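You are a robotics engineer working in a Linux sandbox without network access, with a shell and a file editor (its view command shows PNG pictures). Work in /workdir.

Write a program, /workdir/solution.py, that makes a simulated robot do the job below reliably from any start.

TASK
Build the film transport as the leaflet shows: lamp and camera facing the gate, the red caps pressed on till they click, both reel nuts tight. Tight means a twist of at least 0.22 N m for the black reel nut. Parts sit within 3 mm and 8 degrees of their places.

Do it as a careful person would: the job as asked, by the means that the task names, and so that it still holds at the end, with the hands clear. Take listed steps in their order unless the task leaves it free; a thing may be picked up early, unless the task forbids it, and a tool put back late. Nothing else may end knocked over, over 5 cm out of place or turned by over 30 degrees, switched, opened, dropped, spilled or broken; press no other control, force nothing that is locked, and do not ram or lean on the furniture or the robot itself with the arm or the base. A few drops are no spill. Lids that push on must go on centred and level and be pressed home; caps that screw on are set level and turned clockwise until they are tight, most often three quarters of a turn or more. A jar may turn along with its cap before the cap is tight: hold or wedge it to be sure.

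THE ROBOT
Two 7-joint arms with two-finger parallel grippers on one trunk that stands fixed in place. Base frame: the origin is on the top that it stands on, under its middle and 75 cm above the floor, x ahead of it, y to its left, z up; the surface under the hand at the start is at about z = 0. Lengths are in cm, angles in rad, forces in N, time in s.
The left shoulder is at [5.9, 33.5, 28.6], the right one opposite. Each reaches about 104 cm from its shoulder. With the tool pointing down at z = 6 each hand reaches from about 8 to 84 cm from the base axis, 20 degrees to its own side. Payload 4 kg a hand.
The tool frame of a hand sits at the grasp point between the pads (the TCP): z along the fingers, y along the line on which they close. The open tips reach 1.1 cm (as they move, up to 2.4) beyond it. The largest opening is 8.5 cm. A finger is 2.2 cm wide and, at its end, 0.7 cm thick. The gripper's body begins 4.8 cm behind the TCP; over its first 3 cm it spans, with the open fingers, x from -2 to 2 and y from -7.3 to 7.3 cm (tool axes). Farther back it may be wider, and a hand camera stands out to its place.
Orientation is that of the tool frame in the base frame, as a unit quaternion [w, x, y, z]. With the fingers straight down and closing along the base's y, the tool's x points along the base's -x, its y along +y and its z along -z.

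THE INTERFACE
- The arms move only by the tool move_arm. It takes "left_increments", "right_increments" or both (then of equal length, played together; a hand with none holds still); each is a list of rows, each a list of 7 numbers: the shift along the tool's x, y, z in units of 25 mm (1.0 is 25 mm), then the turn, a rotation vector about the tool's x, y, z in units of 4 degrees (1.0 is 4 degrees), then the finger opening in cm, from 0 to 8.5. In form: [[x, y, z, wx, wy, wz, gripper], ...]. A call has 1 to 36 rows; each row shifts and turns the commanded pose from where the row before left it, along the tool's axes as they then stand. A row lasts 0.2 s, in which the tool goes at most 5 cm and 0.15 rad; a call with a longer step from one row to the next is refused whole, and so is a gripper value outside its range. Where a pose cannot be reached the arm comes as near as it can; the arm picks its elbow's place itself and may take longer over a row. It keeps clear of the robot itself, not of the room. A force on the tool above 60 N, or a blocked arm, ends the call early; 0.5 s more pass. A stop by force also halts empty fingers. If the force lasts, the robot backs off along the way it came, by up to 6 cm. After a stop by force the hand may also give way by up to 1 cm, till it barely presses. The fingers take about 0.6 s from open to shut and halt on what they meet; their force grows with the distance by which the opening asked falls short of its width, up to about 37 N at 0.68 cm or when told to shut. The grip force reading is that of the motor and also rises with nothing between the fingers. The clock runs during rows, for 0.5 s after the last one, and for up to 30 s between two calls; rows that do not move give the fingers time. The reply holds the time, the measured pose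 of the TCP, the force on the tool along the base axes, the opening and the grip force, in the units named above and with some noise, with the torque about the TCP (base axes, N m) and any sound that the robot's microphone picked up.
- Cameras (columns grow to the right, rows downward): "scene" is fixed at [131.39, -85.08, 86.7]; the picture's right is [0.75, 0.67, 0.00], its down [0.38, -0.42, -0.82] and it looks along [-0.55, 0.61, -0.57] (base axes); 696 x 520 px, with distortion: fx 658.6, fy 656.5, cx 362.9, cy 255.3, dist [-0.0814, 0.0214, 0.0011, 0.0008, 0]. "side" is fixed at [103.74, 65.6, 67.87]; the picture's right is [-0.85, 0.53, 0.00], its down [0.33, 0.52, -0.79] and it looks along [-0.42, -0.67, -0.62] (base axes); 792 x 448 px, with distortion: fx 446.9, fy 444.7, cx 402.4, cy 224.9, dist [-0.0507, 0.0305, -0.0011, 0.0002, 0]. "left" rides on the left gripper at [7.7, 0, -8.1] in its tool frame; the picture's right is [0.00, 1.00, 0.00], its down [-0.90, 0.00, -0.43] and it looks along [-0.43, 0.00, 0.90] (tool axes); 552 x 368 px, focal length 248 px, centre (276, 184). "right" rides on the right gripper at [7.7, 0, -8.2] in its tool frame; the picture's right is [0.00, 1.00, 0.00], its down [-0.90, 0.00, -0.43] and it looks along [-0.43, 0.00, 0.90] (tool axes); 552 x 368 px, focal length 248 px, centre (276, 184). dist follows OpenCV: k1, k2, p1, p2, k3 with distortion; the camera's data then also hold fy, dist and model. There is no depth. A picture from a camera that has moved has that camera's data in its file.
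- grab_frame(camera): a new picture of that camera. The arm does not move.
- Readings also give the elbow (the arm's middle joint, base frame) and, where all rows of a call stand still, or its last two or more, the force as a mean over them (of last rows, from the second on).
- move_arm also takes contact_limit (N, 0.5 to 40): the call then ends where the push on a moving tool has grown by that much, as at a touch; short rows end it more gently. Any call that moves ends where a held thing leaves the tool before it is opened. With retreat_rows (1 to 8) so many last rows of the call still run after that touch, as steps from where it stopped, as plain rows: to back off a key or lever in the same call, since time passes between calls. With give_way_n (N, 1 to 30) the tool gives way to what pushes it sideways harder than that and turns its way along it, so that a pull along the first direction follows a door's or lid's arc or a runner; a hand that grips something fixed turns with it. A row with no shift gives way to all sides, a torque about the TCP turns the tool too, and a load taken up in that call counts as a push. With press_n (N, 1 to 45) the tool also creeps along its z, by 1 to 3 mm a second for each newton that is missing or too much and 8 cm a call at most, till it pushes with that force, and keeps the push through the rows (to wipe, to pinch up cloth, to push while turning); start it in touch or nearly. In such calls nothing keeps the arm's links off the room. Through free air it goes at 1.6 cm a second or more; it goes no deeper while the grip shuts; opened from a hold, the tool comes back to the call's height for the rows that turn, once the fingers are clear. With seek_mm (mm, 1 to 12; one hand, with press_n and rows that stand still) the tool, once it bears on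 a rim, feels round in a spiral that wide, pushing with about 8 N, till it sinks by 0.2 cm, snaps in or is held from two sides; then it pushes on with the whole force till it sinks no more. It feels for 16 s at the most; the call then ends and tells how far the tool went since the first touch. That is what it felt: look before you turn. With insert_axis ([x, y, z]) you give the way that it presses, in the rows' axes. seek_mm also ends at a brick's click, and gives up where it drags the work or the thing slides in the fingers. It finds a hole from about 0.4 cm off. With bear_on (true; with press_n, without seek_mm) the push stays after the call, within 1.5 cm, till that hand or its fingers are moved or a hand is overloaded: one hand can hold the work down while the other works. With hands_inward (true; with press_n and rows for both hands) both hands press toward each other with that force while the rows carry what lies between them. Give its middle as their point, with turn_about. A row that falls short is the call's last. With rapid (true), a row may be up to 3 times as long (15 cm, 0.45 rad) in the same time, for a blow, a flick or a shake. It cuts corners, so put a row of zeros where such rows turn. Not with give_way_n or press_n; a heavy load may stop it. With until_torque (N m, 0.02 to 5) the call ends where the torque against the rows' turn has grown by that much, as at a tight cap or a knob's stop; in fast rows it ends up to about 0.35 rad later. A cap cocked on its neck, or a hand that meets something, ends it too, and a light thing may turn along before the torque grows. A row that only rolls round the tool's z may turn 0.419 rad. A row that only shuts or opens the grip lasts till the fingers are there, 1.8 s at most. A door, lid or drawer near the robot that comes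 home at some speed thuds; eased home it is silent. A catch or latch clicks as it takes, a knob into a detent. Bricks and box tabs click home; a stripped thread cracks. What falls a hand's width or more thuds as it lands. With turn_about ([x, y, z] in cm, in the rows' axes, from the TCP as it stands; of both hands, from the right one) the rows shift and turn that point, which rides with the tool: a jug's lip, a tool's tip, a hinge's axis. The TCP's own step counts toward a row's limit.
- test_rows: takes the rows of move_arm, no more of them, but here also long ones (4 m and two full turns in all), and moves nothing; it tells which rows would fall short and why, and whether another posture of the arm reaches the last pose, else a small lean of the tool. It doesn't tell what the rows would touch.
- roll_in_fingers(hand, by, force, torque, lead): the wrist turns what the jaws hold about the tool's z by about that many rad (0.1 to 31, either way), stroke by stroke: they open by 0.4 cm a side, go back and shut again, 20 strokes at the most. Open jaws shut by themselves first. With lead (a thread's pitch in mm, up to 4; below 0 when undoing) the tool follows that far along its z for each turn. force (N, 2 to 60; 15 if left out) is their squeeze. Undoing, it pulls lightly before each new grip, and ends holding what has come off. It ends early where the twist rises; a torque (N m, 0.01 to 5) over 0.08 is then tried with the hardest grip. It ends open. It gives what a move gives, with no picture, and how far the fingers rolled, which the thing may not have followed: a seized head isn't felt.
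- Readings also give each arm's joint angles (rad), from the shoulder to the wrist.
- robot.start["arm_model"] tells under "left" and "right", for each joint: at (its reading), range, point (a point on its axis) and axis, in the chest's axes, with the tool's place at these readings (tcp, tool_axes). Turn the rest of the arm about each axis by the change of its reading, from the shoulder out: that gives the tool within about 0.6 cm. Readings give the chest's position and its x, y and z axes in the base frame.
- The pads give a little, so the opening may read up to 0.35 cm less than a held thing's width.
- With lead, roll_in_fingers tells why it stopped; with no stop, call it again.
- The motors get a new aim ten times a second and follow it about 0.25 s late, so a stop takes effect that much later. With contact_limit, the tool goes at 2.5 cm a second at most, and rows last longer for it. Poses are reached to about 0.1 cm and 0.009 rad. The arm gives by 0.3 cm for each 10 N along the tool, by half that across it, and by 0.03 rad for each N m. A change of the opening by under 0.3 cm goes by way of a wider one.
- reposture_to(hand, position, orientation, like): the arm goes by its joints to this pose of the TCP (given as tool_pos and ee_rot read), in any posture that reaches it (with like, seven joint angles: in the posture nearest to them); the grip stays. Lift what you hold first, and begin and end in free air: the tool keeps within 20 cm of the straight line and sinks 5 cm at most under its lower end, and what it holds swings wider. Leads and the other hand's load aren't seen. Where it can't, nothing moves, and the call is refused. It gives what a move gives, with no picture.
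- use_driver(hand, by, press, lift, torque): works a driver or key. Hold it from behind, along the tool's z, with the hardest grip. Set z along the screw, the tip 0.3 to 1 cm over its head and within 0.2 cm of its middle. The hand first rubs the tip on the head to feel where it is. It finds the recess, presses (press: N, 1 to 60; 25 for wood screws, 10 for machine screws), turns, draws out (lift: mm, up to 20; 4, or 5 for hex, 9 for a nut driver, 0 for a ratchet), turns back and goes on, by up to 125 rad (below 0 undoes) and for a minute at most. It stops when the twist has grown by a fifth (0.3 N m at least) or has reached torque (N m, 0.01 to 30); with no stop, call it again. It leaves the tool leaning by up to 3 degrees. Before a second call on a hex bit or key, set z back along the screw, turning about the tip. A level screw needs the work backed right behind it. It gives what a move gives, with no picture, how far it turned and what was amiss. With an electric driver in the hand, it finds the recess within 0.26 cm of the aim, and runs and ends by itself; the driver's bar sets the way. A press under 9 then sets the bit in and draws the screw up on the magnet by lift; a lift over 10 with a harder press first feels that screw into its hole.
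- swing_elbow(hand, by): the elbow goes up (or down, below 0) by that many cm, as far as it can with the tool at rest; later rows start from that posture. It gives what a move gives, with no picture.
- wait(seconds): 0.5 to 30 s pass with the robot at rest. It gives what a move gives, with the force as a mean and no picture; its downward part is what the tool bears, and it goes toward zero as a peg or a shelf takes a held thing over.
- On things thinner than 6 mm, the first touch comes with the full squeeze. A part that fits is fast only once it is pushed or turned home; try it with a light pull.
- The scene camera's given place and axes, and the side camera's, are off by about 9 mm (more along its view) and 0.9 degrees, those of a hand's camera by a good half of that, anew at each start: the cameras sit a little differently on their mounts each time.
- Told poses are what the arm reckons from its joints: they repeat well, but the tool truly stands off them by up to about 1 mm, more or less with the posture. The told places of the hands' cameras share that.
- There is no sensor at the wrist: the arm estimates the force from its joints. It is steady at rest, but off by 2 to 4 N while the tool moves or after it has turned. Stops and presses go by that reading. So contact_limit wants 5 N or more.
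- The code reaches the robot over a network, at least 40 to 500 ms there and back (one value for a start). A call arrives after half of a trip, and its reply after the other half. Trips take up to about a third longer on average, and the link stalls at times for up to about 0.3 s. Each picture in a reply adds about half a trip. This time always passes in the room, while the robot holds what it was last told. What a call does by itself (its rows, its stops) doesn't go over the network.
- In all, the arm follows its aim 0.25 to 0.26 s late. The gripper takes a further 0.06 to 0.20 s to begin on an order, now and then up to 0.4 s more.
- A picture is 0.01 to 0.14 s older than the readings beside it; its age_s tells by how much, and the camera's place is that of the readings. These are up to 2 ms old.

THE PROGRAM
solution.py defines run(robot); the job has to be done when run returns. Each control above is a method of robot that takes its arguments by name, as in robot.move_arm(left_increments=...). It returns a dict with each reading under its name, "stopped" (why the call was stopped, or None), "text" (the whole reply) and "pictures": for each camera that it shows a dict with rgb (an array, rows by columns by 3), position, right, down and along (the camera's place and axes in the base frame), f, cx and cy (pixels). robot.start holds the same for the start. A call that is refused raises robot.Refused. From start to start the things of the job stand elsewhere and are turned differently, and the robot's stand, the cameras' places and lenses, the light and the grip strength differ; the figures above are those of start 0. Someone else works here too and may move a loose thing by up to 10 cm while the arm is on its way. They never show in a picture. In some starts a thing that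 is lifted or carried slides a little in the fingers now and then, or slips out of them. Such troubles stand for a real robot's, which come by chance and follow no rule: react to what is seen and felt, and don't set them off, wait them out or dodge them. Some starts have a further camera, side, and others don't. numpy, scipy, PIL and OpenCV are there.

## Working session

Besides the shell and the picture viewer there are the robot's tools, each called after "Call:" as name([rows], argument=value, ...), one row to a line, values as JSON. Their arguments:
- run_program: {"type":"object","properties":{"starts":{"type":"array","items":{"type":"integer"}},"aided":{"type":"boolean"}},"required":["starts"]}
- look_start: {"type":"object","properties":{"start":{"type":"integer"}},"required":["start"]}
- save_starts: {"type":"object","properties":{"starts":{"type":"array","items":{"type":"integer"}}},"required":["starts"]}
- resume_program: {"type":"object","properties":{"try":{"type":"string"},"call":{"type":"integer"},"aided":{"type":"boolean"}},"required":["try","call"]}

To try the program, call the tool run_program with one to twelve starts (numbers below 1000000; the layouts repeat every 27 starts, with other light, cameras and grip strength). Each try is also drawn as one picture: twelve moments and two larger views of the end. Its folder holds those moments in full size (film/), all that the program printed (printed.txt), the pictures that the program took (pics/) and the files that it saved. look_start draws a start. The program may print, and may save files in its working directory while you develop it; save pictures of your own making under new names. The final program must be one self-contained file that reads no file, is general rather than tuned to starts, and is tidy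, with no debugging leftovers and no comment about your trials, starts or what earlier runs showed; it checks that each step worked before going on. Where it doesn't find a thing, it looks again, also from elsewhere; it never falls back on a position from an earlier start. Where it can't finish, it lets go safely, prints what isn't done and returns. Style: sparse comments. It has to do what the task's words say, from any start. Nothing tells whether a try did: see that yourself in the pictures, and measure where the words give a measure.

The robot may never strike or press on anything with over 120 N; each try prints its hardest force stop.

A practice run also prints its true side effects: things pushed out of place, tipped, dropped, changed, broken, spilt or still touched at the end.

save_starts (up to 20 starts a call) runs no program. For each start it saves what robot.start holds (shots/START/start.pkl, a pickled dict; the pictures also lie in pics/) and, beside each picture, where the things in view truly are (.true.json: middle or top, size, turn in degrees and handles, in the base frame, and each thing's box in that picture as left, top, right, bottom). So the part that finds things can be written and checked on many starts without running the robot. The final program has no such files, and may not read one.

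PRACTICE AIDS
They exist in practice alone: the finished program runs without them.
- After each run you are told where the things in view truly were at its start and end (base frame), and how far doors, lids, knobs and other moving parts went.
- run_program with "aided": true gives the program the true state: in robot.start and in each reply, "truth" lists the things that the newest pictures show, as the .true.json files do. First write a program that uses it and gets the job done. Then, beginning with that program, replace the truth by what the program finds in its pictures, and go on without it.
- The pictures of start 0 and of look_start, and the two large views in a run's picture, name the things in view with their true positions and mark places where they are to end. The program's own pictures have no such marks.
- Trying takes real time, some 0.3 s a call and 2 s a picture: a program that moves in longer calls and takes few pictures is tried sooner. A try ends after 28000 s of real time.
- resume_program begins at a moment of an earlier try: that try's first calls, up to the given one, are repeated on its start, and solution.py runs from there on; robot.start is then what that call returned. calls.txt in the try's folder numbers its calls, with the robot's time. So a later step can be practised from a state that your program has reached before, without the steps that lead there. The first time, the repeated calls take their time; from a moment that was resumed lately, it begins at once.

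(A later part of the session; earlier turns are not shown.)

```bash
cd /workdir && cat src/g_job.py
```

```text
# ---------------------------------------------------------------- the job

DECK_VIEWS = (((54, 12, 15), 10), ((56, 2, 17), 70), ((58, 2, 20), 0), ((56, 2, 17), -80))
TABLE_VIEWS = ((63, 6, 20), (61, 22, 20), (61, 38, 20), (50, 23, 20), (50, 38, 20), (37, 33, 23), (37, 41, 23))
FAR_DECK = pose((57, 0, 0))  # serves only to give the leaflet a wide berth until the deck has been seen
SLOT_TRIES = sorted((x * X + y * Y for x in (0, 0.17, -0.17) for y in (0, 0.1, -0.1, 0.2, -0.2)), key=np.linalg.norm)
NUT_TORQUES = (0.34, 0.34, 0.34, 0.3, 0.26)
ATTEMPTS = 16


class Job:
    def __init__(self, robot):
        self.arms = [Arm(robot, "left", 1), Arm(robot, "right", -1)]
        self.bench = Bench(FAR_DECK)
        self.goal = self.arm.aim
        self.load = self.held = self.load_width = None
        self.setbacks = []

    # ---- getting about

    def raised(self, T):
        points = [fingers(4.0).skin, HAND_BODY.skin] + ([moved(self.held, self.load.shape.skin)] if self.load else [])
        return shifted(T, max(TRAVEL_HEIGHT - moved(T, np.concatenate(points))[:, 2].min(), 0) * Z)

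    def park(self):
        if np.linalg.norm(self.arm.aim - self.arm.home) > 1:
            self.travel(self.arm.home)

    def use(self, arm):
        if arm is not self.arm:
            self.park()
        self.arm = arm

    def reaches(self, arm, T):
        self.use(arm)
        return arm.reaches(T)

    def travel(self, goal):
        """Takes the working hand straight up, then over the parts and round the leaflet to above the goal."""
        arm, start, end = self.arm, self.raised(self.arm.aim), self.raised(goal)
        self.goal = goal
        if start[2, 3] > arm.aim[2, 3] + 0.3 and arm.go(start, step=2):
            raise Setback(f"the {arm.name} arm stopped: {arm.stopped}")
        if not self.load:
            arm.opening = OPEN
        ahead = [shifted(T, max(self.bench.deck[0, 3] - 1 - T[0, 3], 0) * X) for T in (start, end)]
        ahead = [T if np.isfinite(arm.strain(T)) else arm.over(T[:3, 3], arm.roll(T)) for T in ahead]
        for corners in ([start, end], [start, *ahead, end]):
            route = [start] + [self.raised(T) for a, b in zip(corners, corners[1:]) for T in arm.line(a, b, 4, 0.12)]
            gaps = [leaflet_gap(self.bench, arm, T) for T in route]
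            if min(gaps) >= min(3, gaps[0], gaps[-1]):
                break
        arm.follow(route)

    def lower(self, T, beyond=0.0, free=0.0):
        """Goes down to a pose, gently once it is lower than `free` above it. Returns how far short it ends."""
        arm = self.arm
        if free:
            arm.go(shifted(T, free * Z), step=1.5)
        elif arm.aim[2, 3] > T[2, 3] + 1:
            arm.go(shifted(T, (arm.aim[2, 3] - T[2, 3] - 0.6) * Z))
        if not arm.stopped:
            arm.go(shifted(T, -beyond * Z), step=0.3 if beyond else 0.5, contact_limit=7)
        return arm.tool[2, 3] - T[2, 3]

    # ---- looking

    def view_from(self, T):
        while leaflet_gap(self.bench, self.arm, T) < 2 and T[2, 3] < 32:
            T = shifted(T, X / 2 + Z)
        self.travel(T)
        return self.arm.look()

    def survey_side(self, offset=(0, 0, 0)):
        spots = np.add(TABLE_VIEWS, offset) * (1, self.arm.side, 1)
        return [self.view_from(hand_pose(spot, 0, -Y * rad(22))) for spot in spots]

    def calibrate(self):
        arm = self.arm
        for offset in ((0, 0, 0), (-3, 0, 4), (1, -4, 2)):
            spots = [(np.add(at, offset) * (1, arm.side, 1), rad(yaw) * arm.side) for at, yaw in DECK_VIEWS]
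            views = [self.view_from(arm.over(at, yaw - arm.bearing(pose(at)))) for at, yaw in spots]
            deck = arm.camera.calibrate(views)
            if deck is not None:
                trace(1, "calibrated", arm.name, deck[:2, 3], arm.camera.correction[:3, 3], camera=arm, deck=deck)
                self.bench = Bench(deck)
                return views
        raise Setback("the deck is not to be seen")

    def get_bearings(self):
        views = []
        for arm in self.arms:
            arm.unwind()
        for arm in self.arms:
            self.use(arm)
            views += self.calibrate() + self.survey_side()
        self.bench.search(views)

    def views_round(self, point, height):
        point = np.clip(point, (38, -50, height), (74, 46, height))
        self.use(min(self.arms, key=lambda arm: arm.strain(arm.over(point)) - arm.side * point[1] / 30
                     - 0.5 * (arm is self.arm)))
        bearing, rolls = self.arm.bearing(pose(point)), np.array([1.6, 0, -1.6])
        if self.arm.roll(self.arm.aim) < 0:
            rolls = -rolls
        spots = [point + rot(Z * (bearing + roll)) @ X * abs(roll) for roll in rolls]
        return [self.view_from(self.arm.over(spot, roll)) for spot, roll in zip(spots, rolls)]

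    def view_along(self, part):
        """A view of either end of a lying part."""
        poses = []
        for end, aside in itertools.product((-1, 1), rad((-55, 0, 55))):
            way = unit(end * part.pose[:3, 2] * (1, 1, 0))
            yaw = np.arctan2(way[1], way[0]) + aside
            poses.append(hand_pose(part.position * (1, 1, 0) + 16 * way - 7.7 * rot(Z * yaw) @ X + 13 * Z, yaw))
        arm, T = min(itertools.product(self.arms, poses), key=lambda option: option[0].strain(option[1])
                     + (option[0] is not self.arm) + 9 * (leaflet_gap(self.bench, *option) < 2))
        self.use(arm)
        return self.view_from(arm.over(T[:3, 3], np.clip(arm.roll(T), -2.8, 2.8)))

    def look_again(self):
        """Looks for the parts that are in doubt: close to where they were, then from higher up."""
        bench = self.bench
        while bench.gone:
            part = bench.gone.pop()
            for height in (13, 22):
                if bench.missing(part.kind):
                    views, known = self.views_round(part.position, height), list(bench.parts)
                    bench.search(views, part, *bench.gone)
                    for found in set(bench.parts) - set(known):
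                        found.studied = np.linalg.norm(found.position - part.position) < 6
                        found.confirmed = np.linalg.norm(found.position - part.position) < 0.5

    def look_for(self, kind):
        """Makes sure that a loose part of a kind is known: looks at what may be one, then all over the table."""
        bench = self.bench
        self.look_again()
        for arm in sorted(self.arms, key=lambda arm: arm is not self.arm):
            if not bench.loose(kind):
                bench.gone += filter(None, [bench.pop_suspect(kind) for _ in range(3)][::-1])
                self.look_again()
            if not bench.loose(kind):
                self.use(arm)
                views = self.survey_side(np.random.uniform((-4, -4, -3), (4, 11, 4)))
                bench.search(views + [self.view_from(arm.over(bench.deck[:3, 3] + 20 * Z))])
        if not bench.loose(kind):
            bench.least_quality[kind] = max(bench.least_quality[kind] - 0.02, 0.3)
            raise Setback(f"no {kind.name} is to be seen")

    def choose(self, place):
        """A loose part for a place, seen well enough to be gripped."""
        for _ in range(4):
            self.look_for(place.kind)
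            part = max(self.bench.loose(place.kind), key=lambda part: part.position[1] * place.pose[1, 3])
            if part.studied or (part.resting and part.tilt < 0.1 and len(part.views) > 1):
                if part.kind is CAP:
                    tell_ends(part, part.views if abs(part.pose[2, 2]) > 0.8 else [self.view_along(part)])
                return part
            self.bench.forget(part)
        raise Setback(f"the {place.kind.name} cannot be made out")

    def look_at_deck(self, *extra):
        view = self.arm.look()
        if self.load:
            self.follow_load(view)
            extra = [Body(self.load.shape, view.tool @ self.held)]
        self.bench.follow_deck(view, *extra)
        return view

    def follow_load(self, view):
        """Measures how the load sits in the fingers, where it may have slid and tipped."""
        shape, guess, axes = self.load.shape, view.tool @ self.held, view.tool[:3, :3]
        firm = springs((0.15, 0.06, 0.04), (0.004, 0.01, 0.02), axes)
        slack = springs((0.5, 0.06, 0.4), (0.004, 0.15, 0.02), axes)
        fits = [fit_shape([view], shape, guess, firm, (), (0.25, 0.15, 0.1))]
        qualities = [Evidence([view], shape, fits[0]).quality]
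        pivot = view.tool @ pose(1.6 * Z)
        tipped = pivot @ pose(rotation=rot(np.outer(rad(np.arange(-30, 31, 6)), Y))) @ inverse(pivot) @ guess
        slides = np.array([axes[:, 0] * x - Z * z for x in covering(0.9, 0.15) for z in np.arange(0, 1.3, 0.2)])
        starts, ranking = best_shifts([view], shape, tipped, slides)
        for start in starts[ranking[:3]]:
            T = fit_shape([view], shape, guess, slack, (), (0.2, 0.15, 0.1), start)
            slid = view.apart(T[:3, 3], fits[0][:3, 3]) > 0.15 or angle(T[:3, 2], fits[0][:3, 2]) > rad(7)
            fits.append(T)
            qualities.append(Evidence([view], shape, T).quality - (0.1 if slid else 1))
        trace(1, "in hand", np.round(qualities, 2), [difference(inverse(view.tool) @ T, self.held) * (1, 1, 1, 57, 57, 57) for T in (fits[0], fits[1 + np.argmax(qualities[1:])])], view=view, shape=shape, T=fits[np.argmax(qualities)], guess=guess)
        if max(qualities) > 0.2:
            seen, errors = inverse(view.tool) @ fits[np.argmax(qualities)], view.camera.close_errors
            if np.argmax(qualities) == 0:
                errors.append((seen - self.held)[:3, 3])
            self.held = shifted(seen, -np.median(errors or [0], 0))
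        trace(1, "held", held=(self.load, view.tool @ self.held, view.tool))

    # ---- handling

    def pick(self, transfer):
        """Takes a part. Returns False if a last look shows that the plan no longer holds."""
        self.use(transfer.arm)
        arm, bench, part, planned = self.arm, self.bench, transfer.part, transfer.part.position
        self.travel(part.pose @ transfer.likeness @ transfer.grasp)
        bench.follow(arm.look(), planned)
        T = part.pose @ transfer.likeness @ transfer.grasp
        trace(1, "pick", arm.name, part.kind.name, part.position, "cost", round(transfer.cost, 1), "lean", np.degrees([angle(U[:3, 2], -Z) for U in (T, transfer.goal @ transfer.grasp)]), check=part)
        if bench.gone or np.linalg.norm(part.position - planned) > 0.3:
            return False
        arm.opening = transfer.openings[0]
        if self.lower(T) > 0.3:
            bench.forget(part)
            raise Setback(f"the fingers met something over the {part.kind.name}")
        arm.grip(0)
        trace(1, "gripped", arm.width, transfer.width)
        if abs(arm.width - transfer.width) > 0.2:
            bench.forget(part)
            arm.grip(transfer.openings[0])
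            raise Setback(f"the fingers did not get the {part.kind.name}")
        bench.parts.remove(part)
        self.load, self.held = part, inverse(transfer.grasp)
        self.held[[0, 2], 3] = moved(inverse(arm.tool), part.position)[[0, 2]]
        self.load_width = arm.width
        return True

    def still_holds(self):
        """Whether the load is still between the pads; it may fall out, or ride up behind them."""
        return abs(self.arm.width - self.load_width) < 0.2

    def carry(self, goal):
        self.travel(goal @ inverse(self.held))
        if not self.still_holds():
            raise Setback(f"the {self.load.kind.name} has slipped")

    def release(self, opening):
        """Lets go of the load; until it is seen again, it counts as in doubt."""
        part, self.load = self.load, None
        part.pose = self.arm.tool @ self.held
        self.bench.gone.append(part)
        self.arm.grip(opening)

    def set_down(self, goal, opening):
        self.carry(goal)
        self.follow_load(self.arm.look())
        self.lower(goal @ inverse(self.held), 0.6)
        self.release(opening)

    def nudge(self, part, variety):
        """Pushes a part that cannot be gripped where it lies away from what hems it in."""
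        plan = plan_nudge(self.arms, self.bench, part, variety)
        self.bench.forget(part)
        if not plan:
            raise Setback(f"the {part.kind.name} cannot be gripped where it lies")
        arm, start, shift = plan
        trace(1, "nudge", part.kind.name, start[:3, 3], shift)
        self.use(arm)
        self.travel(start)
        arm.grip(0)
        if self.lower(start) > 0.3 or arm.go(shifted(start, shift), step=0.4, contact_limit=8):
            raise Setback(f"the fingers met something beside the {part.kind.name}")
        arm.go(shifted(arm.aim, -0.5 * unit(shift)))
        part.pose = shifted(part.pose, shift)

    def seat(self, place, T):
        """Lowers the load into its place, feeling for the opening if it snags. Tells whether it went home."""
        arm, play = self.arm, min(place.snag / 2, 0.7)
        short = self.lower(shifted(T, np.median(arm.misses, 0)), 0.5, place.entry + 0.9)
        trace(1, "lowered", round(short, 2), arm.tool[:2, 3] - T[:2, 3], np.median(arm.misses, 0)[:2])
        for _ in range(4):
            if short > play and self.still_holds():
                arm.feel_down(10)
                short, before = arm.tool[2, 3] - T[2, 3], short
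                trace(1, "felt", arm.tool[:3, 3] - T[:3, 3])
                if short > before - 0.2:
                    break
        if short <= play:
            arm.misses.append(np.clip((arm.tool - T)[:3, 3] * (1, 1, 0), -0.25, 0.25))
        return short <= play

    def slot_in(self, place, T):
        """Seats the plate by trying spot after spot from above; dragged about, it would swing round in the fingers."""
        for offset in SLOT_TRIES:
            if self.still_holds():
                short = self.lower(shifted(T, offset), 0.5, place.entry + 0.9)
                trace(1, "lowered", round(short, 2), self.arm.tool[:2, 3] - T[:2, 3], offset[:2])
                if short < 0.7:
                    return True
        return False

    def snap_on(self, place, T):
        """Seats a cap and presses it till it clicks, or at least is at its depth."""
        arm = self.arm
        arm.clicked = False
        self.lower(shifted(T, np.median(arm.misses, 0)), 0.5, place.entry + 0.9)
        trace(1, "lowered", round(arm.tool[2, 3] - T[2, 3], 2), arm.tool[:2, 3] - T[:2, 3], np.median(arm.misses, 0)[:2])
        for force in (18, 28):
            if self.still_holds():
                arm.feel_down(force)
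                trace(1, "pressed", arm.tool[:3, 3] - T[:3, 3], arm.clicked)
            if arm.clicked:
                return True
        return self.still_holds() and abs(arm.tool[2, 3] - T[2, 3]) < 0.2

    def insert(self, place, transfer):
        arm, bench, part = self.arm, self.bench, self.load
        goal = inverse(bench.deck) @ transfer.goal
        seat = {PLATE: self.slot_in, CAP: self.snap_on}.get(place.kind, self.seat)
        for _ in range(3):
            self.carry(bench.deck @ goal)
            frame = bench.frame_for(place, self.look_at_deck())
            if seat(place, frame @ goal @ inverse(self.held)) or arm.empty:
                break
        else:
            raise Setback(f"the {place.name} does not go home")
        self.release(transfer.openings[1])
        self.travel(arm.aim)
        if not self.shows_fitted(place, goal):
            raise Setback(f"the {place.name} is not where it belongs")
        bench.gone.remove(part)
        bench.parts.append(part)
        part.pose, part.place = bench.deck @ goal, place

    def shows_fitted(self, place, goal):
        """Whether a part is seen at its place, from here or else from around it."""
        bench, shape = self.bench, place.kind.shape
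        for roll in (None, 0.9, -0.9):
            if roll:
                self.travel(self.arm.over(np.r_[(bench.deck @ goal)[:2, 3], 15], roll))
            view = self.look_at_deck(Body(shape, bench.deck @ goal))
            bodies = bench.bodies(bench.at(place))
            seated = Evidence([view], shape, bench.deck @ goal, bodies)
            perched = Evidence([view], shape, shifted(bench.deck @ goal, place.snag * Z), bodies)
            trace(1, "fitted?", round(seated.quality, 2), round(perched.quality, 2), round(seated.colour, 2), view=view, shape=shape, T=bench.deck @ goal)
            if seated.present and seated.quality > max(0.2, perched.quality - 0.08):
                return True
        return False

    def fit(self, place, goes):
        """One more go at a place. It may only get the part readier for the next."""
        part, variety = self.choose(place), 0.7 * len(self.setbacks)
        trace(2, "plan", bench=(self.bench, part, place))
        transfer, fits = plan_step(self.arms, self.bench, part, place, fair_cost=17 + 3 * goes,
                                   reaches=self.reaches, variety=variety)
        if not transfer:
            self.nudge(part, variety)
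        elif self.pick(transfer):
            if fits:
                self.insert(place, transfer)
            else:
                trace(1, "rearrange", transfer.part.kind.name, transfer.goal[:3, 3], transfer.goal[:3, 2], round(transfer.cost))
                self.set_down(transfer.goal, transfer.openings[1])

    def stand_over(self, place, height):
        """Brings the nearer hand upright over a place. Returns the pose that is this high above it."""
        self.use(self.arms[int(place.pose[1, 3] < 0)])
        point, yaw = place.pose[:3, 3] + height * Z, self.arm.bearing(self.bench.deck @ place.pose)
        self.travel(hand_pose(moved(self.bench.deck, point), yaw))
        self.look_at_deck()
        return hand_pose(moved(self.bench.deck, point), yaw)

    def press_home(self, cap):
        """Presses a cap that has not clicked yet with the shut fingertips."""
        T = self.stand_over(cap.place, CAP.shape.solids[0].half[2] + tip_reach(0))
        arm = self.arm
        arm.clicked = False
        arm.grip(0)
        self.lower(T, 0.5)
        arm.press(22)
        home = arm.clicked or abs(arm.tool[2, 3] - T[2, 3]) < 0.1
        trace(1, "pressed home", arm.clicked, arm.tool[:3, 3] - T[:3, 3])
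        self.travel(T)
        if not home:
            self.bench.forget(cap)
            raise Setback(f"the {cap.place.name} does not click")

    def roll_nut(self, place, torque):
        """Turns a nut by a few strokes, with the hand set on it afresh. Tells whether the twist rose to the torque."""
        width = 2 * NUT.holds[0][0].half[1]
        T = self.stand_over(place, tip_reach(width) - 0.7)
        arm = self.arm
        arm.opening = width + 1.6
        if self.lower(T) > 0.3:
            raise Setback(f"the fingers met something over the {place.name}")
        arm.call("roll_in_fingers", hand=arm.name, by=15, force=30, torque=torque, lead=10 * THREAD_PITCH)
        trace(1, "rolled", arm.reply["text"][arm.reply["text"].find("fingers rolled"):].replace("\n", "; "), round(arm.tool[2, 3] - T[2, 3], 2), arm.read("joint angles").round(1))
        tight = "rose to the torque" in arm.reply["text"]
        arm.aim = arm.tool
        self.travel(T)
        return tight

    def tighten(self, nut):
        """Runs a nut down its thread till it is tight, and looks whether it has come all the way down."""
        place = nut.place
        tight = any(self.roll_nut(place, torque) for torque in NUT_TORQUES)
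        goal = shifted(place.pose, -THREAD_LENGTH * Z)
        nut.pose = self.bench.deck @ goal
        if not (self.shows_fitted(place, goal) and tight):
            raise Setback(f"the {place.name} is not tight")

    def fasten(self, part):
        if part.kind is NUT:
            self.tighten(part)
        elif part.kind is CAP and not self.arm.clicked:
            self.press_home(part)

    # ---- the whole

    def recover(self):
        """Leaves the working hand empty and clear after a setback."""
        arm = self.arm
        for attempt in range(4):
            try:
                if self.load and not arm.empty and attempt < 2:
                    self.load_width = arm.width
                    spot, _ = free_spots(self.bench, self.load, self.bench.deck[:3, 3] + 24 * arm.side * Y)[attempt]
                    goal = standing(self.load.kind, spot[:2], (arm.aim @ self.held)[:3, :3], MAT_TOP)
                    self.set_down(goal, arm.width + 2)
                elif self.load:
                    self.release(self.load_width + 1)
                elif attempt:
                    arm.unwind()
                return self.travel(arm.aim)
            except Setback:
                arm.aim = arm.tool

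    def attempt(self, step, *arguments):
        """Takes a step, and recovers if it fails. Tells whether it went without a setback."""
        try:
            step(*arguments)
            return True
        except Setback as setback:
            trace(0, "SETBACK", setback)
            self.setbacks.append(setback)
            self.arm.failures.append(self.goal)
            self.recover()
            return False

    def complete(self, place):
        self.setbacks = []
        for arm in self.arms:
            arm.failures = []
        for goes in range(ATTEMPTS):
            trace(1, "=====", place.name)
            if not self.bench.at(place):
                self.attempt(self.fit, place, goes)
            if self.bench.at(place) and self.attempt(self.fasten, self.bench.at(place)):
                return True
        return False


def run(robot):
    job, open_places = Job(robot), list(PLACES)
    if any(job.attempt(job.get_bearings) for _ in range(3)):
        while open_places and job.complete(open_places[0]):
            open_places.pop(0)
    if open_places:
        print("Not done:", ", ".join(place.name for place in open_places))
        if job.setbacks:
            print("Last setback:", job.setbacks[-1])
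    if not any(job.attempt(job.park) for _ in range(3)):
        print(f"Not done: taking the {job.arm.name} hand clear")
```

Call:
run_program(starts=[351,352,353,354,355,356,357,358,359,360,361,372])

```text
start 351: the program ran to its end; ended at 1185 s after 491 calls; force stops 0; side effects: none; picture: runs/022_start351/film.png
truly, at the start (base frame, cm): reel platter middle [46.5, -29.8, 2.0], turned 90.0 degrees; yellow film core middle [68.8, 37.2, 0.8], turned -64.0 degrees; brass spacer middle [57.2, 30.9, 1.6], turned 66.0 degrees; white guide roller middle [70.9, -35.5, 2.1], turned -110.0 degrees; reel platter middle [46.5, 23.8, 2.0], turned 90.0 degrees; blue film core middle [60.1, -28.5, 1.9], turned 100.0 degrees; brass spacer middle [50.7, 32.1, 0.5], turned 2.0 degrees; white guide roller middle [44.5, 32.2, 1.5], turned -69.0 degrees; green cleaning roller middle [37.5, 27.9, 2.1], turned -43.0 degrees; film sprocket middle [51.0, -38.2, 1.6], turned 168.0 degrees; film gate middle [61.5, -20.9, 3.4], turned -3.0 degrees; pressure plate middle [55.9, 18.8, 1.6], turned 146.0 degrees; lamp house middle [71.9, -27.8, 3.4], turned 10.0 degrees; scanner camera middle [69.5, 29.1, 3.5], turned -1.0 degrees; black reel nut middle [59.8, -41.1, 0.7], turned -82.0 degrees; black reel nut middle [71.8, 22.4, 1.8], turned -85.0 degrees
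truly, at the end (base frame, cm): reel platter middle [52.7, -12.8, 5.9], turned 135.0 degrees; yellow film core middle [52.7, -12.9, 6.1], turned -115.0 degrees; brass spacer middle [63.6, -15.6, 4.6], turned 22.0 degrees; white guide roller middle [63.6, -15.6, 6.1], turned -110.0 degrees; reel platter middle [52.7, 6.8, 5.9], turned 60.0 degrees; blue film core middle [52.6, 6.8, 6.1], turned 149.0 degrees; brass spacer middle [63.7, 9.6, 4.6], turned 77.0 degrees; white guide roller middle [63.6, 9.6, 6.1], turned 168.0 degrees; green cleaning roller middle [61.2, -10.0, 6.1], turned -58.0 degrees; film sprocket middle [61.2, 3.9, 6.1], turned -72.0 degrees; film gate middle [59.8, -3.0, 5.4], turned -90.0 degrees; pressure plate middle [59.8, -3.0, 7.2], turned 90.0 degrees; lamp house middle [64.1, -3.1, 5.4], turned 90.0 degrees; scanner camera middle [52.4, -3.0, 5.5], turned 90.0 degrees; black reel nut middle [52.7, -12.8, 7.6], turned -74.0 degrees; black reel nut middle [52.7, 6.8, 7.6], turned -91.0 degrees

start 352: the program ran to its end; ended at 1325 s after 550 calls; force stops 0; side effects: none; picture: runs/022_start352/film.png
truly, at the start (base frame, cm): reel platter middle [38.6, -32.7, 2.0], turned -107.0 degrees; yellow film core middle [65.7, 36.1, 0.8], turned 9.0 degrees; brass spacer middle [69.7, -25.7, 1.6], turned -112.0 degrees; white guide roller middle [64.2, -42.5, 1.0], turned 106.0 degrees; reel platter middle [40.5, 32.1, 1.8], turned 5.0 degrees; blue film core middle [51.4, -37.5, 1.7], turned 83.0 degrees; brass spacer middle [41.5, 16.8, 1.6], turned -30.0 degrees; white guide roller middle [71.7, 25.9, 1.5], turned -79.0 degrees; green cleaning roller middle [65.2, 10.1, 2.1], turned -76.0 degrees; film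 sprocket middle [71.5, -37.2, 1.6], turned 5.0 degrees; film gate middle [65.9, -1.1, 3.4], turned -142.0 degrees; pressure plate middle [69.4, 13.2, 1.5], turned -93.0 degrees; lamp house middle [68.6, -30.5, 3.4], turned 14.0 degrees; scanner camera middle [57.1, 34.2, 2.4], turned -27.0 degrees; black reel nut middle [51.0, -24.0, 1.8], turned 90.0 degrees; black reel nut middle [49.2, 34.7, 0.7], turned 136.0 degrees
truly, at the end (base frame, cm): reel platter middle [47.7, -12.8, 5.9], turned -62.0 degrees; yellow film core middle [47.8, -12.9, 6.1], turned -36.0 degrees; brass spacer middle [58.7, -15.6, 4.6], turned -98.0 degrees; white guide roller middle [58.6, -15.6, 6.1], turned 106.0 degrees; reel platter middle [47.7, 6.8, 5.9], turned -47.0 degrees; blue film core middle [47.7, 6.7, 6.1], turned -149.0 degrees; brass spacer middle [58.6, 9.5, 4.6], turned 99.0 degrees; white guide roller middle [58.6, 9.6, 6.1], turned -61.0 degrees; green cleaning roller middle [56.2, -10.0, 6.1], turned -106.0 degrees; film sprocket middle [56.3, 4.0, 6.1], turned -13.0 degrees; film gate middle [54.8, -3.0, 5.4], turned -91.0 degrees; pressure plate middle [54.8, -3.1, 7.2], turned 89.0 degrees; lamp house middle [59.2, -3.0, 5.4], turned 90.0 degrees; scanner camera middle [47.3, -3.0, 5.5], turned 90.0 degrees; black reel nut middle [47.7, -12.8, 7.6], turned 85.0 degrees; black reel nut middle [47.7, 6.8, 7.6], turned 26.0 degrees

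start 353: the program ran to its end; ended at 1354 s after 556 calls; force stops 0; side effects: none; picture: runs/022_start353/film.png
truly, at the start (base frame, cm): reel platter middle [46.5, -24.8, 2.0], turned 90.0 degrees; yellow film core middle [58.1, 31.3, 1.9], turned 67.0 degrees; brass spacer middle [46.2, 23.0, 1.6], turned -132.0 degrees; white guide roller middle [66.0, -33.4, 1.0], turned -82.0 degrees; reel platter middle [41.5, 33.6, 2.0], turned -136.0 degrees; blue film core middle [36.9, -26.7, 1.9], turned 32.0 degrees; brass spacer middle [76.5, -2.3, 0.5], turned -147.0 degrees; white guide roller middle [62.1, 40.9, 1.0], turned -176.0 degrees; green cleaning roller middle [56.8, 22.2, 2.1], turned -143.0 degrees; film sprocket middle [70.7, -5.6, 2.1], turned 80.0 degrees; film gate middle [74.7, -22.4, 3.4], turned -166.0 degrees; pressure plate middle [63.2, 24.6, 1.6], turned 167.0 degrees; lamp house middle [55.2, -34.3, 2.3], turned 10.0 degrees; scanner camera middle [72.6, 35.3, 3.5], turned -107.0 degrees; black reel nut middle [71.5, -37.7, 0.7], turned -68.0 degrees; black reel nut middle [55.7, 40.8, 0.7], turned 83.0 degrees
truly, at the end (base frame, cm): reel platter middle [52.7, -7.8, 5.9], turned 120.0 degrees; yellow film core middle [52.7, -7.9, 6.1], turned 22.0 degrees; brass spacer middle [63.6, 14.5, 4.6], turned -174.0 degrees; white guide roller middle [63.6, -10.6, 6.1], turned 22.0 degrees; reel platter middle [52.7, 11.8, 5.9], turned -166.0 degrees; blue film core middle [52.8, 11.8, 6.1], turned 152.0 degrees; brass spacer middle [63.6, -10.6, 4.6], turned -99.0 degrees; white guide roller middle [63.6, 14.6, 6.1], turned 154.0 degrees; green cleaning roller middle [61.2, -5.0, 6.1], turned -158.0 degrees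; film sprocket middle [61.2, 9.0, 6.1], turned 123.0 degrees; film gate middle [59.8, 2.0, 5.4], turned -90.0 degrees; pressure plate middle [59.7, 2.1, 7.2], turned 90.0 degrees; lamp house middle [64.1, 1.9, 5.4], turned 90.0 degrees; scanner camera middle [52.3, 2.0, 5.5], turned 90.0 degrees; black reel nut middle [52.7, -7.8, 7.6], turned -60.0 degrees; black reel nut middle [52.7, 11.8, 7.6], turned 13.0 degrees

start 354: the program ran to its end; ended at 1405 s after 576 calls; force stops 0; side effects: none; picture: runs/022_start354/film.png
truly, at the start (base frame, cm): reel platter middle [35.1, -34.2, 2.0], turned -111.0 degrees; yellow film core middle [56.5, 31.7, 1.7], turned -105.0 degrees; brass spacer middle [41.5, 15.0, 1.6], turned -74.0 degrees; white guide roller middle [46.8, -39.5, 1.2], turned -1.0 degrees; reel platter middle [41.5, 23.8, 2.0], turned 90.0 degrees; blue film core middle [55.9, -42.8, 0.8], turned 124.0 degrees; brass spacer middle [69.1, 3.1, 1.6], turned 54.0 degrees; white guide roller middle [38.4, 32.8, 1.0], turned 81.0 degrees; green cleaning roller middle [46.4, 34.9, 1.0], turned 91.0 degrees; film sprocket middle [49.1, -33.1, 2.1], turned -80.0 degrees; film gate middle [55.6, -23.4, 3.4], turned 7.0 degrees; pressure plate middle [63.0, 15.7, 1.6], turned 102.0 degrees; lamp house middle [45.2, -25.5, 3.4], turned -89.0 degrees; scanner camera middle [70.4, 35.6, 2.4], turned 167.0 degrees; black reel nut middle [66.2, -39.9, 0.7], turned -160.0 degrees; black reel nut middle [59.4, 23.1, 1.8], turned -78.0 degrees
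truly, at the end (base frame, cm): reel platter middle [47.7, -12.9, 5.9], turned -50.0 degrees; yellow film core middle [47.6, -12.9, 6.1], turned 117.0 degrees; brass spacer middle [58.6, 9.6, 4.6], turned -100.0 degrees; white guide roller middle [58.6, -15.6, 6.1], turned 174.0 degrees; reel platter middle [47.7, 6.8, 5.9], turned 60.0 degrees; blue film core middle [47.7, 6.8, 6.1], turned -178.0 degrees; brass spacer middle [58.6, -15.6, 4.6], turned 39.0 degrees; white guide roller middle [58.5, 9.6, 6.1], turned 143.0 degrees; green cleaning roller middle [56.2, -10.0, 6.1], turned 46.0 degrees; film sprocket middle [56.2, 3.9, 6.1], turned -49.0 degrees; film gate middle [54.7, -3.0, 5.4], turned -90.0 degrees; pressure plate middle [54.7, -3.0, 7.2], turned 90.0 degrees; lamp house middle [59.1, -3.1, 5.4], turned 90.0 degrees; scanner camera middle [47.3, -3.0, 5.5], turned 90.0 degrees; black reel nut middle [47.7, -12.8, 7.6], turned -74.0 degrees; black reel nut middle [47.7, 6.8, 7.6], turned -118.0 degrees

start 355: the program ran to its end; ended at 1544 s after 608 calls; force stops 0; side effects: none; picture: runs/022_start355/film.png
truly, at the start (base frame, cm): reel platter middle [46.5, -34.8, 2.0], turned 90.0 degrees; yellow film core middle [62.8, 20.1, 1.9], turned 81.0 degrees; brass spacer middle [59.6, 14.8, 1.6], turned 1.0 degrees; white guide roller middle [72.3, -35.5, 2.1], turned -50.0 degrees; reel platter middle [40.4, 23.2, 2.0], turned 125.0 degrees; blue film core middle [50.5, -44.8, 0.8], turned -46.0 degrees; brass spacer middle [74.1, -5.1, 1.6], turned 113.0 degrees; white guide roller middle [69.1, 6.2, 2.1], turned -95.0 degrees; green cleaning roller middle [56.9, 30.7, 1.0], turned -164.0 degrees; film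 sprocket middle [67.6, -27.2, 2.1], turned 57.0 degrees; film gate middle [70.1, -17.0, 3.4], turned -114.0 degrees; pressure plate middle [50.3, 27.7, 2.1], turned 70.0 degrees; lamp house middle [58.1, -35.4, 3.4], turned -72.0 degrees; scanner camera middle [72.0, 18.3, 3.5], turned 101.0 degrees; black reel nut middle [41.7, -43.7, 1.0], turned 42.0 degrees; black reel nut middle [63.0, 27.9, 0.7], turned -14.0 degrees
truly, at the end (base frame, cm): reel platter middle [52.7, -17.8, 5.9], turned 120.0 degrees; yellow film core middle [52.6, -17.9, 6.1], turned 52.0 degrees; brass spacer middle [63.7, 4.6, 4.6], turned -53.0 degrees; white guide roller middle [63.7, -20.6, 6.1], turned -35.0 degrees; reel platter middle [52.7, 1.8, 5.9], turned 148.0 degrees; blue film core middle [52.6, 1.9, 6.1], turned 58.0 degrees; brass spacer middle [63.6, -20.6, 4.6], turned 83.0 degrees; white guide roller middle [63.6, 4.5, 6.1], turned -125.0 degrees; green cleaning roller middle [61.2, -15.0, 6.1], turned 151.0 degrees; film sprocket middle [61.3, -1.0, 6.1], turned 102.0 degrees; film gate middle [59.9, -8.0, 5.4], turned -90.0 degrees; pressure plate middle [59.9, -8.0, 7.2], turned 90.0 degrees; lamp house middle [64.1, -8.1, 5.4], turned 90.0 degrees; scanner camera middle [52.3, -8.0, 5.5], turned 90.0 degrees; black reel nut middle [52.7, -17.8, 7.6], turned 127.0 degrees; black reel nut middle [52.7, 1.8, 7.6], turned 24.0 degrees

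start 356: the program ran to its end; ended at 1284 s after 512 calls; force stops 0; side effects: none; picture: runs/022_start356/film.png
truly, at the start (base frame, cm): reel platter middle [41.5, -34.8, 2.0], turned 90.0 degrees; yellow film core middle [52.0, 31.1, 0.8], turned 53.0 degrees; brass spacer middle [55.5, -28.8, 1.6], turned 81.0 degrees; white guide roller middle [32.5, -36.5, 2.1], turned -22.0 degrees; reel platter middle [35.3, 26.3, 2.0], turned -135.0 degrees; blue film core middle [64.4, -39.0, 1.9], turned 160.0 degrees; brass spacer middle [61.1, 24.9, 1.6], turned -94.0 degrees; white guide roller middle [43.1, 12.0, 2.1], turned 134.0 degrees; green cleaning roller middle [63.3, 29.9, 1.0], turned -147.0 degrees; film sprocket middle [70.3, -18.5, 2.1], turned -1.0 degrees; film gate middle [69.6, -29.3, 3.4], turned -147.0 degrees; pressure plate middle [70.8, 27.7, 2.1], turned 81.0 degrees; lamp house middle [43.4, -45.7, 1.6], turned 147.0 degrees; scanner camera middle [54.0, 21.9, 3.5], turned -22.0 degrees; black reel nut middle [56.4, -43.9, 0.7], turned 170.0 degrees; black reel nut middle [53.4, 10.7, 1.8], turned 8.0 degrees
truly, at the end (base frame, cm): reel platter middle [47.7, -17.8, 5.9], turned 104.0 degrees; yellow film core middle [47.6, -17.8, 6.1], turned -23.0 degrees; brass spacer middle [58.6, -20.6, 4.6], turned 96.0 degrees; white guide roller middle [58.6, -20.6, 6.1], turned 68.0 degrees; reel platter middle [47.8, 1.8, 5.9], turned 174.0 degrees; blue film core middle [47.7, 1.7, 6.1], turned -155.0 degrees; brass spacer middle [58.7, 4.6, 4.6], turned -127.0 degrees; white guide roller middle [58.7, 4.6, 6.1], turned 133.0 degrees; green cleaning roller middle [56.2, -15.0, 6.1], turned -148.0 degrees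; film sprocket middle [56.2, -1.0, 6.1], turned 15.0 degrees; film gate middle [54.8, -8.1, 5.4], turned -90.0 degrees; pressure plate middle [54.9, -8.1, 7.2], turned 90.0 degrees; lamp house middle [59.2, -8.0, 5.4], turned 90.0 degrees; scanner camera middle [47.3, -7.9, 5.5], turned 90.0 degrees; black reel nut middle [47.7, -17.8, 7.6], turned -104.0 degrees; black reel nut middle [47.7, 1.8, 7.6], turned 26.0 degrees

start 357: the program ran to its end; ended at 1260 s after 501 calls; force stops 0; side effects: none; picture: runs/022_start357/film.png
truly, at the start (base frame, cm): reel platter middle [46.5, -29.8, 2.0], turned 90.0 degrees; yellow film core middle [50.1, 22.0, 1.9], turned 155.0 degrees; brass spacer middle [53.1, -21.5, 1.6], turned 56.0 degrees; white guide roller middle [37.7, -32.9, 2.1], turned 144.0 degrees; reel platter middle [36.9, 25.7, 2.0], turned 134.0 degrees; blue film core middle [65.2, -30.2, 1.9], turned -69.0 degrees; brass spacer middle [67.2, 22.3, 1.6], turned -69.0 degrees; white guide roller middle [73.7, 21.0, 2.1], turned -93.0 degrees; green cleaning roller middle [47.3, 33.7, 1.0], turned 39.0 degrees; film sprocket middle [47.4, -38.7, 1.0], turned -41.0 degrees; film gate middle [73.0, -17.6, 3.4], turned -87.0 degrees; pressure plate middle [61.8, 19.2, 1.6], turned 94.0 degrees; lamp house middle [58.3, -22.5, 3.4], turned 150.0 degrees; scanner camera middle [73.4, 34.8, 2.0], turned 164.0 degrees; black reel nut middle [55.6, -38.8, 0.7], turned 18.0 degrees; black reel nut middle [66.5, 17.0, 1.8], turned 170.0 degrees
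truly, at the end (base frame, cm): reel platter middle [52.7, -12.8, 5.9], turned 135.0 degrees; yellow film core middle [52.7, -12.8, 6.1], turned 125.0 degrees; brass spacer middle [63.6, -15.6, 4.6], turned 11.0 degrees; white guide roller middle [63.6, -15.6, 6.1], turned 114.0 degrees; reel platter middle [52.7, 6.8, 5.9], turned 30.0 degrees; blue film core middle [52.7, 6.8, 6.1], turned -25.0 degrees; brass spacer middle [63.6, 9.6, 4.6], turned -38.0 degrees; white guide roller middle [63.6, 9.6, 6.1], turned -123.0 degrees; green cleaning roller middle [61.2, -10.0, 6.1], turned -81.0 degrees; film sprocket middle [61.2, 4.0, 6.1], turned -43.0 degrees; film gate middle [59.8, -3.0, 5.4], turned -90.0 degrees; pressure plate middle [59.9, -3.0, 7.2], turned 90.0 degrees; lamp house middle [64.1, -3.0, 5.4], turned 90.0 degrees; scanner camera middle [52.4, -3.0, 5.5], turned 90.0 degrees; black reel nut middle [52.7, -12.8, 7.6], turned 116.0 degrees; black reel nut middle [52.7, 6.8, 7.6], turned 89.0 degrees

start 358: the program ran to its end; ended at 1215 s after 509 calls; force stops 0; side effects: none; picture: runs/022_start358/film.png
truly, at the start (base frame, cm): reel platter middle [49.2, -34.2, 2.0], turned -177.0 degrees; yellow film core middle [57.0, 24.3, 1.9], turned -4.0 degrees; brass spacer middle [72.9, 20.7, 1.6], turned -97.0 degrees; white guide roller middle [65.8, -24.1, 2.1], turned -178.0 degrees; reel platter middle [46.3, 33.4, 1.7], turned -160.0 degrees; blue film core middle [72.0, -38.3, 1.5], turned 143.0 degrees; brass spacer middle [70.7, -18.2, 1.6], turned 103.0 degrees; white guide roller middle [68.9, 35.4, 1.0], turned 81.0 degrees; green cleaning roller middle [75.3, 4.0, 2.1], turned 76.0 degrees; film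 sprocket middle [70.9, -13.2, 2.1], turned -178.0 degrees; film gate middle [74.0, -23.1, 3.4], turned -31.0 degrees; pressure plate middle [58.6, 31.4, 1.4], turned 21.0 degrees; lamp house middle [62.2, -40.3, 1.6], turned 166.0 degrees; scanner camera middle [73.8, 26.9, 3.5], turned 127.0 degrees; black reel nut middle [58.0, -22.4, 1.8], turned 56.0 degrees; black reel nut middle [58.6, 17.7, 1.8], turned -5.0 degrees
truly, at the end (base frame, cm): reel platter middle [52.7, -12.8, 5.9], turned -147.0 degrees; yellow film core middle [52.8, -12.9, 6.1], turned -34.0 degrees; brass spacer middle [63.6, 9.6, 4.6], turned -142.0 degrees; white guide roller middle [63.6, -15.6, 6.1], turned -148.0 degrees; reel platter middle [52.7, 6.8, 5.9], turned 162.0 degrees; blue film core middle [52.7, 6.9, 6.1], turned -138.0 degrees; brass spacer middle [63.6, -15.6, 4.6], turned 84.0 degrees; white guide roller middle [63.6, 9.5, 6.1], turned 80.0 degrees; green cleaning roller middle [61.2, -10.0, 6.1], turned 61.0 degrees; film sprocket middle [61.2, 4.0, 6.1], turned -163.0 degrees; film gate middle [59.8, -3.0, 5.4], turned -91.0 degrees; pressure plate middle [59.9, -3.0, 7.2], turned 89.0 degrees; lamp house middle [64.1, -3.0, 5.4], turned 90.0 degrees; scanner camera middle [52.3, -3.0, 5.5], turned 90.0 degrees; black reel nut middle [52.7, -12.8, 7.6], turned -10.0 degrees; black reel nut middle [52.7, 6.8, 7.6], turned -41.0 degrees

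start 359: the program ran to its end; ended at 1317 s after 545 calls; force stops 0; side effects: none; picture: runs/022_start359/film.png
truly, at the start (base frame, cm): reel platter middle [44.6, -34.1, 1.7], turned 65.0 degrees; yellow film core middle [60.1, 32.8, 1.9], turned 91.0 degrees; brass spacer middle [69.6, 18.6, 1.6], turned -155.0 degrees; white guide roller middle [65.7, -34.9, 1.0], turned 118.0 degrees; reel platter middle [41.6, 36.2, 2.0], turned 11.0 degrees; blue film core middle [58.5, -23.8, 1.9], turned -101.0 degrees; brass spacer middle [66.5, 34.9, 1.6], turned -145.0 degrees; white guide roller middle [71.9, 38.1, 1.0], turned -32.0 degrees; green cleaning roller middle [56.0, 21.0, 2.1], turned -152.0 degrees; film sprocket middle [72.6, -1.8, 2.1], turned -155.0 degrees; film gate middle [55.1, -34.7, 2.8], turned 57.0 degrees; pressure plate middle [50.3, 36.6, 1.1], turned 131.0 degrees; lamp house middle [74.7, -10.5, 3.4], turned -111.0 degrees; scanner camera middle [72.2, 31.1, 3.5], turned 179.0 degrees; black reel nut middle [65.6, -24.9, 1.8], turned 151.0 degrees; black reel nut middle [50.3, 27.1, 1.8], turned 19.0 degrees
truly, at the end (base frame, cm): reel platter middle [52.7, -7.8, 5.9], turned 120.0 degrees; yellow film core middle [52.7, -7.7, 6.1], turned 46.0 degrees; brass spacer middle [63.6, -10.6, 4.6], turned 114.0 degrees; white guide roller middle [63.6, -10.6, 6.1], turned 179.0 degrees; reel platter middle [52.7, 11.8, 5.9], turned -54.0 degrees; blue film core middle [52.7, 11.8, 6.1], turned -69.0 degrees; brass spacer middle [63.6, 14.6, 4.6], turned -174.0 degrees; white guide roller middle [63.6, 14.6, 6.1], turned -136.0 degrees; green cleaning roller middle [61.2, -5.0, 6.1], turned -136.0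 degrees; film sprocket middle [61.2, 9.0, 6.1], turned -121.0 degrees; film gate middle [59.8, 2.0, 5.4], turned 91.0 degrees; pressure plate middle [59.7, 2.0, 7.2], turned 91.0 degrees; lamp house middle [64.2, 1.9, 5.4], turned 90.0 degrees; scanner camera middle [52.3, 2.0, 5.5], turned 90.0 degrees; black reel nut middle [52.7, -7.8, 7.6], turned 143.0 degrees; black reel nut middle [52.7, 11.8, 7.6], turned -22.0 degrees

start 360: the program ran to its end; ended at 1260 s after 502 calls; force stops 0; side effects: none; picture: runs/022_start360/film.png
truly, at the start (base frame, cm): reel platter middle [38.1, -33.3, 2.0], turned -15.0 degrees; yellow film core middle [48.0, 15.8, 1.9], turned -1.0 degrees; brass spacer middle [53.9, 37.9, 0.5], turned -6.0 degrees; white guide roller middle [51.4, -22.5, 2.1], turned 12.0 degrees; reel platter middle [46.1, 26.8, 2.0], turned -124.0 degrees; blue film core middle [55.1, -39.8, 0.8], turned 39.0 degrees; brass spacer middle [76.7, 20.3, 0.5], turned 91.0 degrees; white guide roller middle [60.1, 21.5, 2.1], turned 60.0 degrees; green cleaning roller middle [76.0, 33.6, 1.0], turned 131.0 degrees; film sprocket middle [59.0, -25.6, 2.1], turned 111.0 degrees; film gate middle [73.5, -1.6, 3.4], turned -64.0 degrees; pressure plate middle [62.0, 16.2, 1.6], turned -65.0 degrees; lamp house middle [68.7, -42.4, 2.3], turned 35.0 degrees; scanner camera middle [71.3, 26.6, 3.5], turned 98.0 degrees; black reel nut middle [65.3, -31.6, 1.8], turned -27.0 degrees; black reel nut middle [67.5, 19.7, 1.8], turned -111.0 degrees
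truly, at the end (base frame, cm): reel platter middle [52.7, -12.8, 5.9], turned -30.0 degrees; yellow film core middle [52.6, -12.7, 6.1], turned -106.0 degrees; brass spacer middle [63.7, 9.6, 4.6], turned -22.0 degrees; white guide roller middle [63.6, -15.6, 6.1], turned -34.0 degrees; reel platter middle [52.7, 6.9, 5.9], turned -139.0 degrees; blue film core middle [52.8, 6.8, 6.1], turned 159.0 degrees; brass spacer middle [63.6, -15.6, 4.6], turned 45.0 degrees; white guide roller middle [63.6, 9.6, 6.1], turned 60.0 degrees; green cleaning roller middle [61.2, -10.0, 6.1], turned 56.0 degrees; film sprocket middle [61.2, 4.0, 6.1], turned 127.0 degrees; film gate middle [59.8, -3.0, 5.4], turned -90.0 degrees; pressure plate middle [59.8, -2.9, 7.2], turned 90.0 degrees; lamp house middle [64.1, -3.0, 5.4], turned 90.0 degrees; scanner camera middle [52.4, -3.0, 5.5], turned 89.0 degrees; black reel nut middle [52.7, -12.8, 7.6], turned -18.0 degrees; black reel nut middle [52.7, 6.8, 7.6], turned -146.0 degrees

start 361: the program ran to its end; ended at 1295 s after 542 calls; force stops 0; side effects: none; picture: runs/022_start361/film.png
truly, at the start (base frame, cm): reel platter middle [39.4, -36.8, 2.0], turned -80.0 degrees; yellow film core middle [57.1, 19.1, 1.9], turned 87.0 degrees; brass spacer middle [75.0, -14.0, 1.6], turned 84.0 degrees; white guide roller middle [60.8, -39.6, 1.2], turned -13.0 degrees; reel platter middle [40.4, 29.5, 2.0], turned 175.0 degrees; blue film core middle [49.9, -40.6, 0.8], turned -151.0 degrees; brass spacer middle [75.1, -24.0, 1.6], turned 71.0 degrees; white guide roller middle [54.7, 32.5, 1.6], turned -41.0 degrees; green cleaning roller middle [71.2, 11.1, 2.1], turned -155.0 degrees;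 film sprocket middle [47.2, -27.7, 2.1], turned -82.0 degrees; film gate middle [65.1, -29.8, 3.4], turned -1.0 degrees; pressure plate middle [71.4, 2.8, 1.6], turned -62.0 degrees; lamp house middle [53.7, -24.0, 3.4], turned -172.0 degrees; scanner camera middle [75.0, 26.7, 3.5], turned -17.0 degrees; black reel nut middle [56.2, -33.9, 1.8], turned 172.0 degrees; black reel nut middle [62.9, 33.3, 0.7], turned -52.0 degrees
truly, at the end (base frame, cm): reel platter middle [52.7, -12.8, 5.9], turned -50.0 degrees; yellow film core middle [52.7, -12.8, 6.1], turned 57.0 degrees; brass spacer middle [63.6, 9.6, 4.6], turned 114.0 degrees; white guide roller middle [63.7, -15.6, 6.1], turned 173.0 degrees; reel platter middle [52.7, 6.8, 5.9], turned 145.0 degrees; blue film core middle [52.7, 6.8, 6.1], turned -47.0 degrees; brass spacer middle [63.6, -15.6, 4.6], turned 136.0 degrees; white guide roller middle [63.6, 9.6, 6.1], turned -91.0 degrees; green cleaning roller middle [61.2, -10.0, 6.1], turned -155.0 degrees; film sprocket middle [61.2, 4.0, 6.1], turned -52.0 degrees; film gate middle [59.8, -3.0, 5.4], turned -90.0 degrees; pressure plate middle [59.7, -3.0, 7.2], turned 90.0 degrees; lamp house middle [64.2, -3.0, 5.4], turned 90.0 degrees; scanner camera middle [52.3, -3.1, 5.5], turned 90.0 degrees; black reel nut middle [52.7, -12.8, 7.6], turned 177.0 degrees; black reel nut middle [52.7, 6.8, 7.6], turned -12.0 degrees

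start 372: the program ran to its end; ended at 1477 s after 538 calls; force stops 0; side effects: none; picture: runs/022_start372/film.png
truly, at the start (base frame, cm): reel platter middle [34.8, -33.0, 2.0], turned 113.0 degrees; yellow film core middle [45.5, 28.7, 1.9], turned -74.0 degrees; brass spacer middle [58.6, 6.7, 1.6], turned -169.0 degrees; white guide roller middle [61.4, -5.5, 2.1], turned 153.0 degrees; reel platter middle [32.7, 28.2, 2.0], turned 101.0 degrees; blue film core middle [55.1, -39.5, 0.8], turned -160.0 degrees; brass spacer middle [64.2, 22.3, 1.6], turned 132.0 degrees; white guide roller middle [59.0, 21.8, 2.1], turned -3.0 degrees; green cleaning roller middle [60.2, 29.7, 2.1], turned 11.0 degrees; film sprocket middle [63.5, -29.1, 2.1], turned 130.0 degrees; film gate middle [44.3, -21.8, 3.4], turned 19.0 degrees; pressure plate middle [67.0, -10.9, 0.9], turned -36.0 degrees; lamp house middle [61.2, -41.1, 1.6], turned -5.0 degrees; scanner camera middle [58.0, 38.4, 2.4], turned 166.0 degrees; black reel nut middle [62.8, -16.7, 1.8], turned 108.0 degrees; black reel nut middle [59.0, 10.1, 1.8], turned 154.0 degrees
truly, at the end (base frame, cm): reel platter middle [42.7, -12.8, 5.9], turned 154.0 degrees; yellow film core middle [42.7, -12.9, 6.1], turned -118.0 degrees; brass spacer middle [53.6, -15.6, 4.6], turned 146.0 degrees; white guide roller middle [53.6, -15.6, 6.1], turned 123.0 degrees; reel platter middle [42.7, 6.8, 5.9], turned 94.0 degrees; blue film core middle [42.7, 6.8, 6.1], turned -26.0 degrees; brass spacer middle [53.6, 9.6, 4.6], turned 102.0 degrees; white guide roller middle [53.6, 9.6, 6.1], turned -19.0 degrees; green cleaning roller middle [51.2, -10.0, 6.1], turned -33.0 degrees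; film sprocket middle [51.2, 4.0, 6.1], turned 176.0 degrees; film gate middle [49.8, -3.0, 5.4], turned 89.0 degrees; pressure plate middle [49.8, -3.0, 7.2], turned 89.0 degrees; lamp house middle [54.1, -3.0, 5.4], turned 90.0 degrees; scanner camera middle [42.4, -2.9, 5.5], turned 90.0 degrees; black reel nut middle [42.7, -12.8, 7.6], turned 89.0 degrees; black reel nut middle [42.7, 6.8, 7.6], turned 150.0 degrees
```

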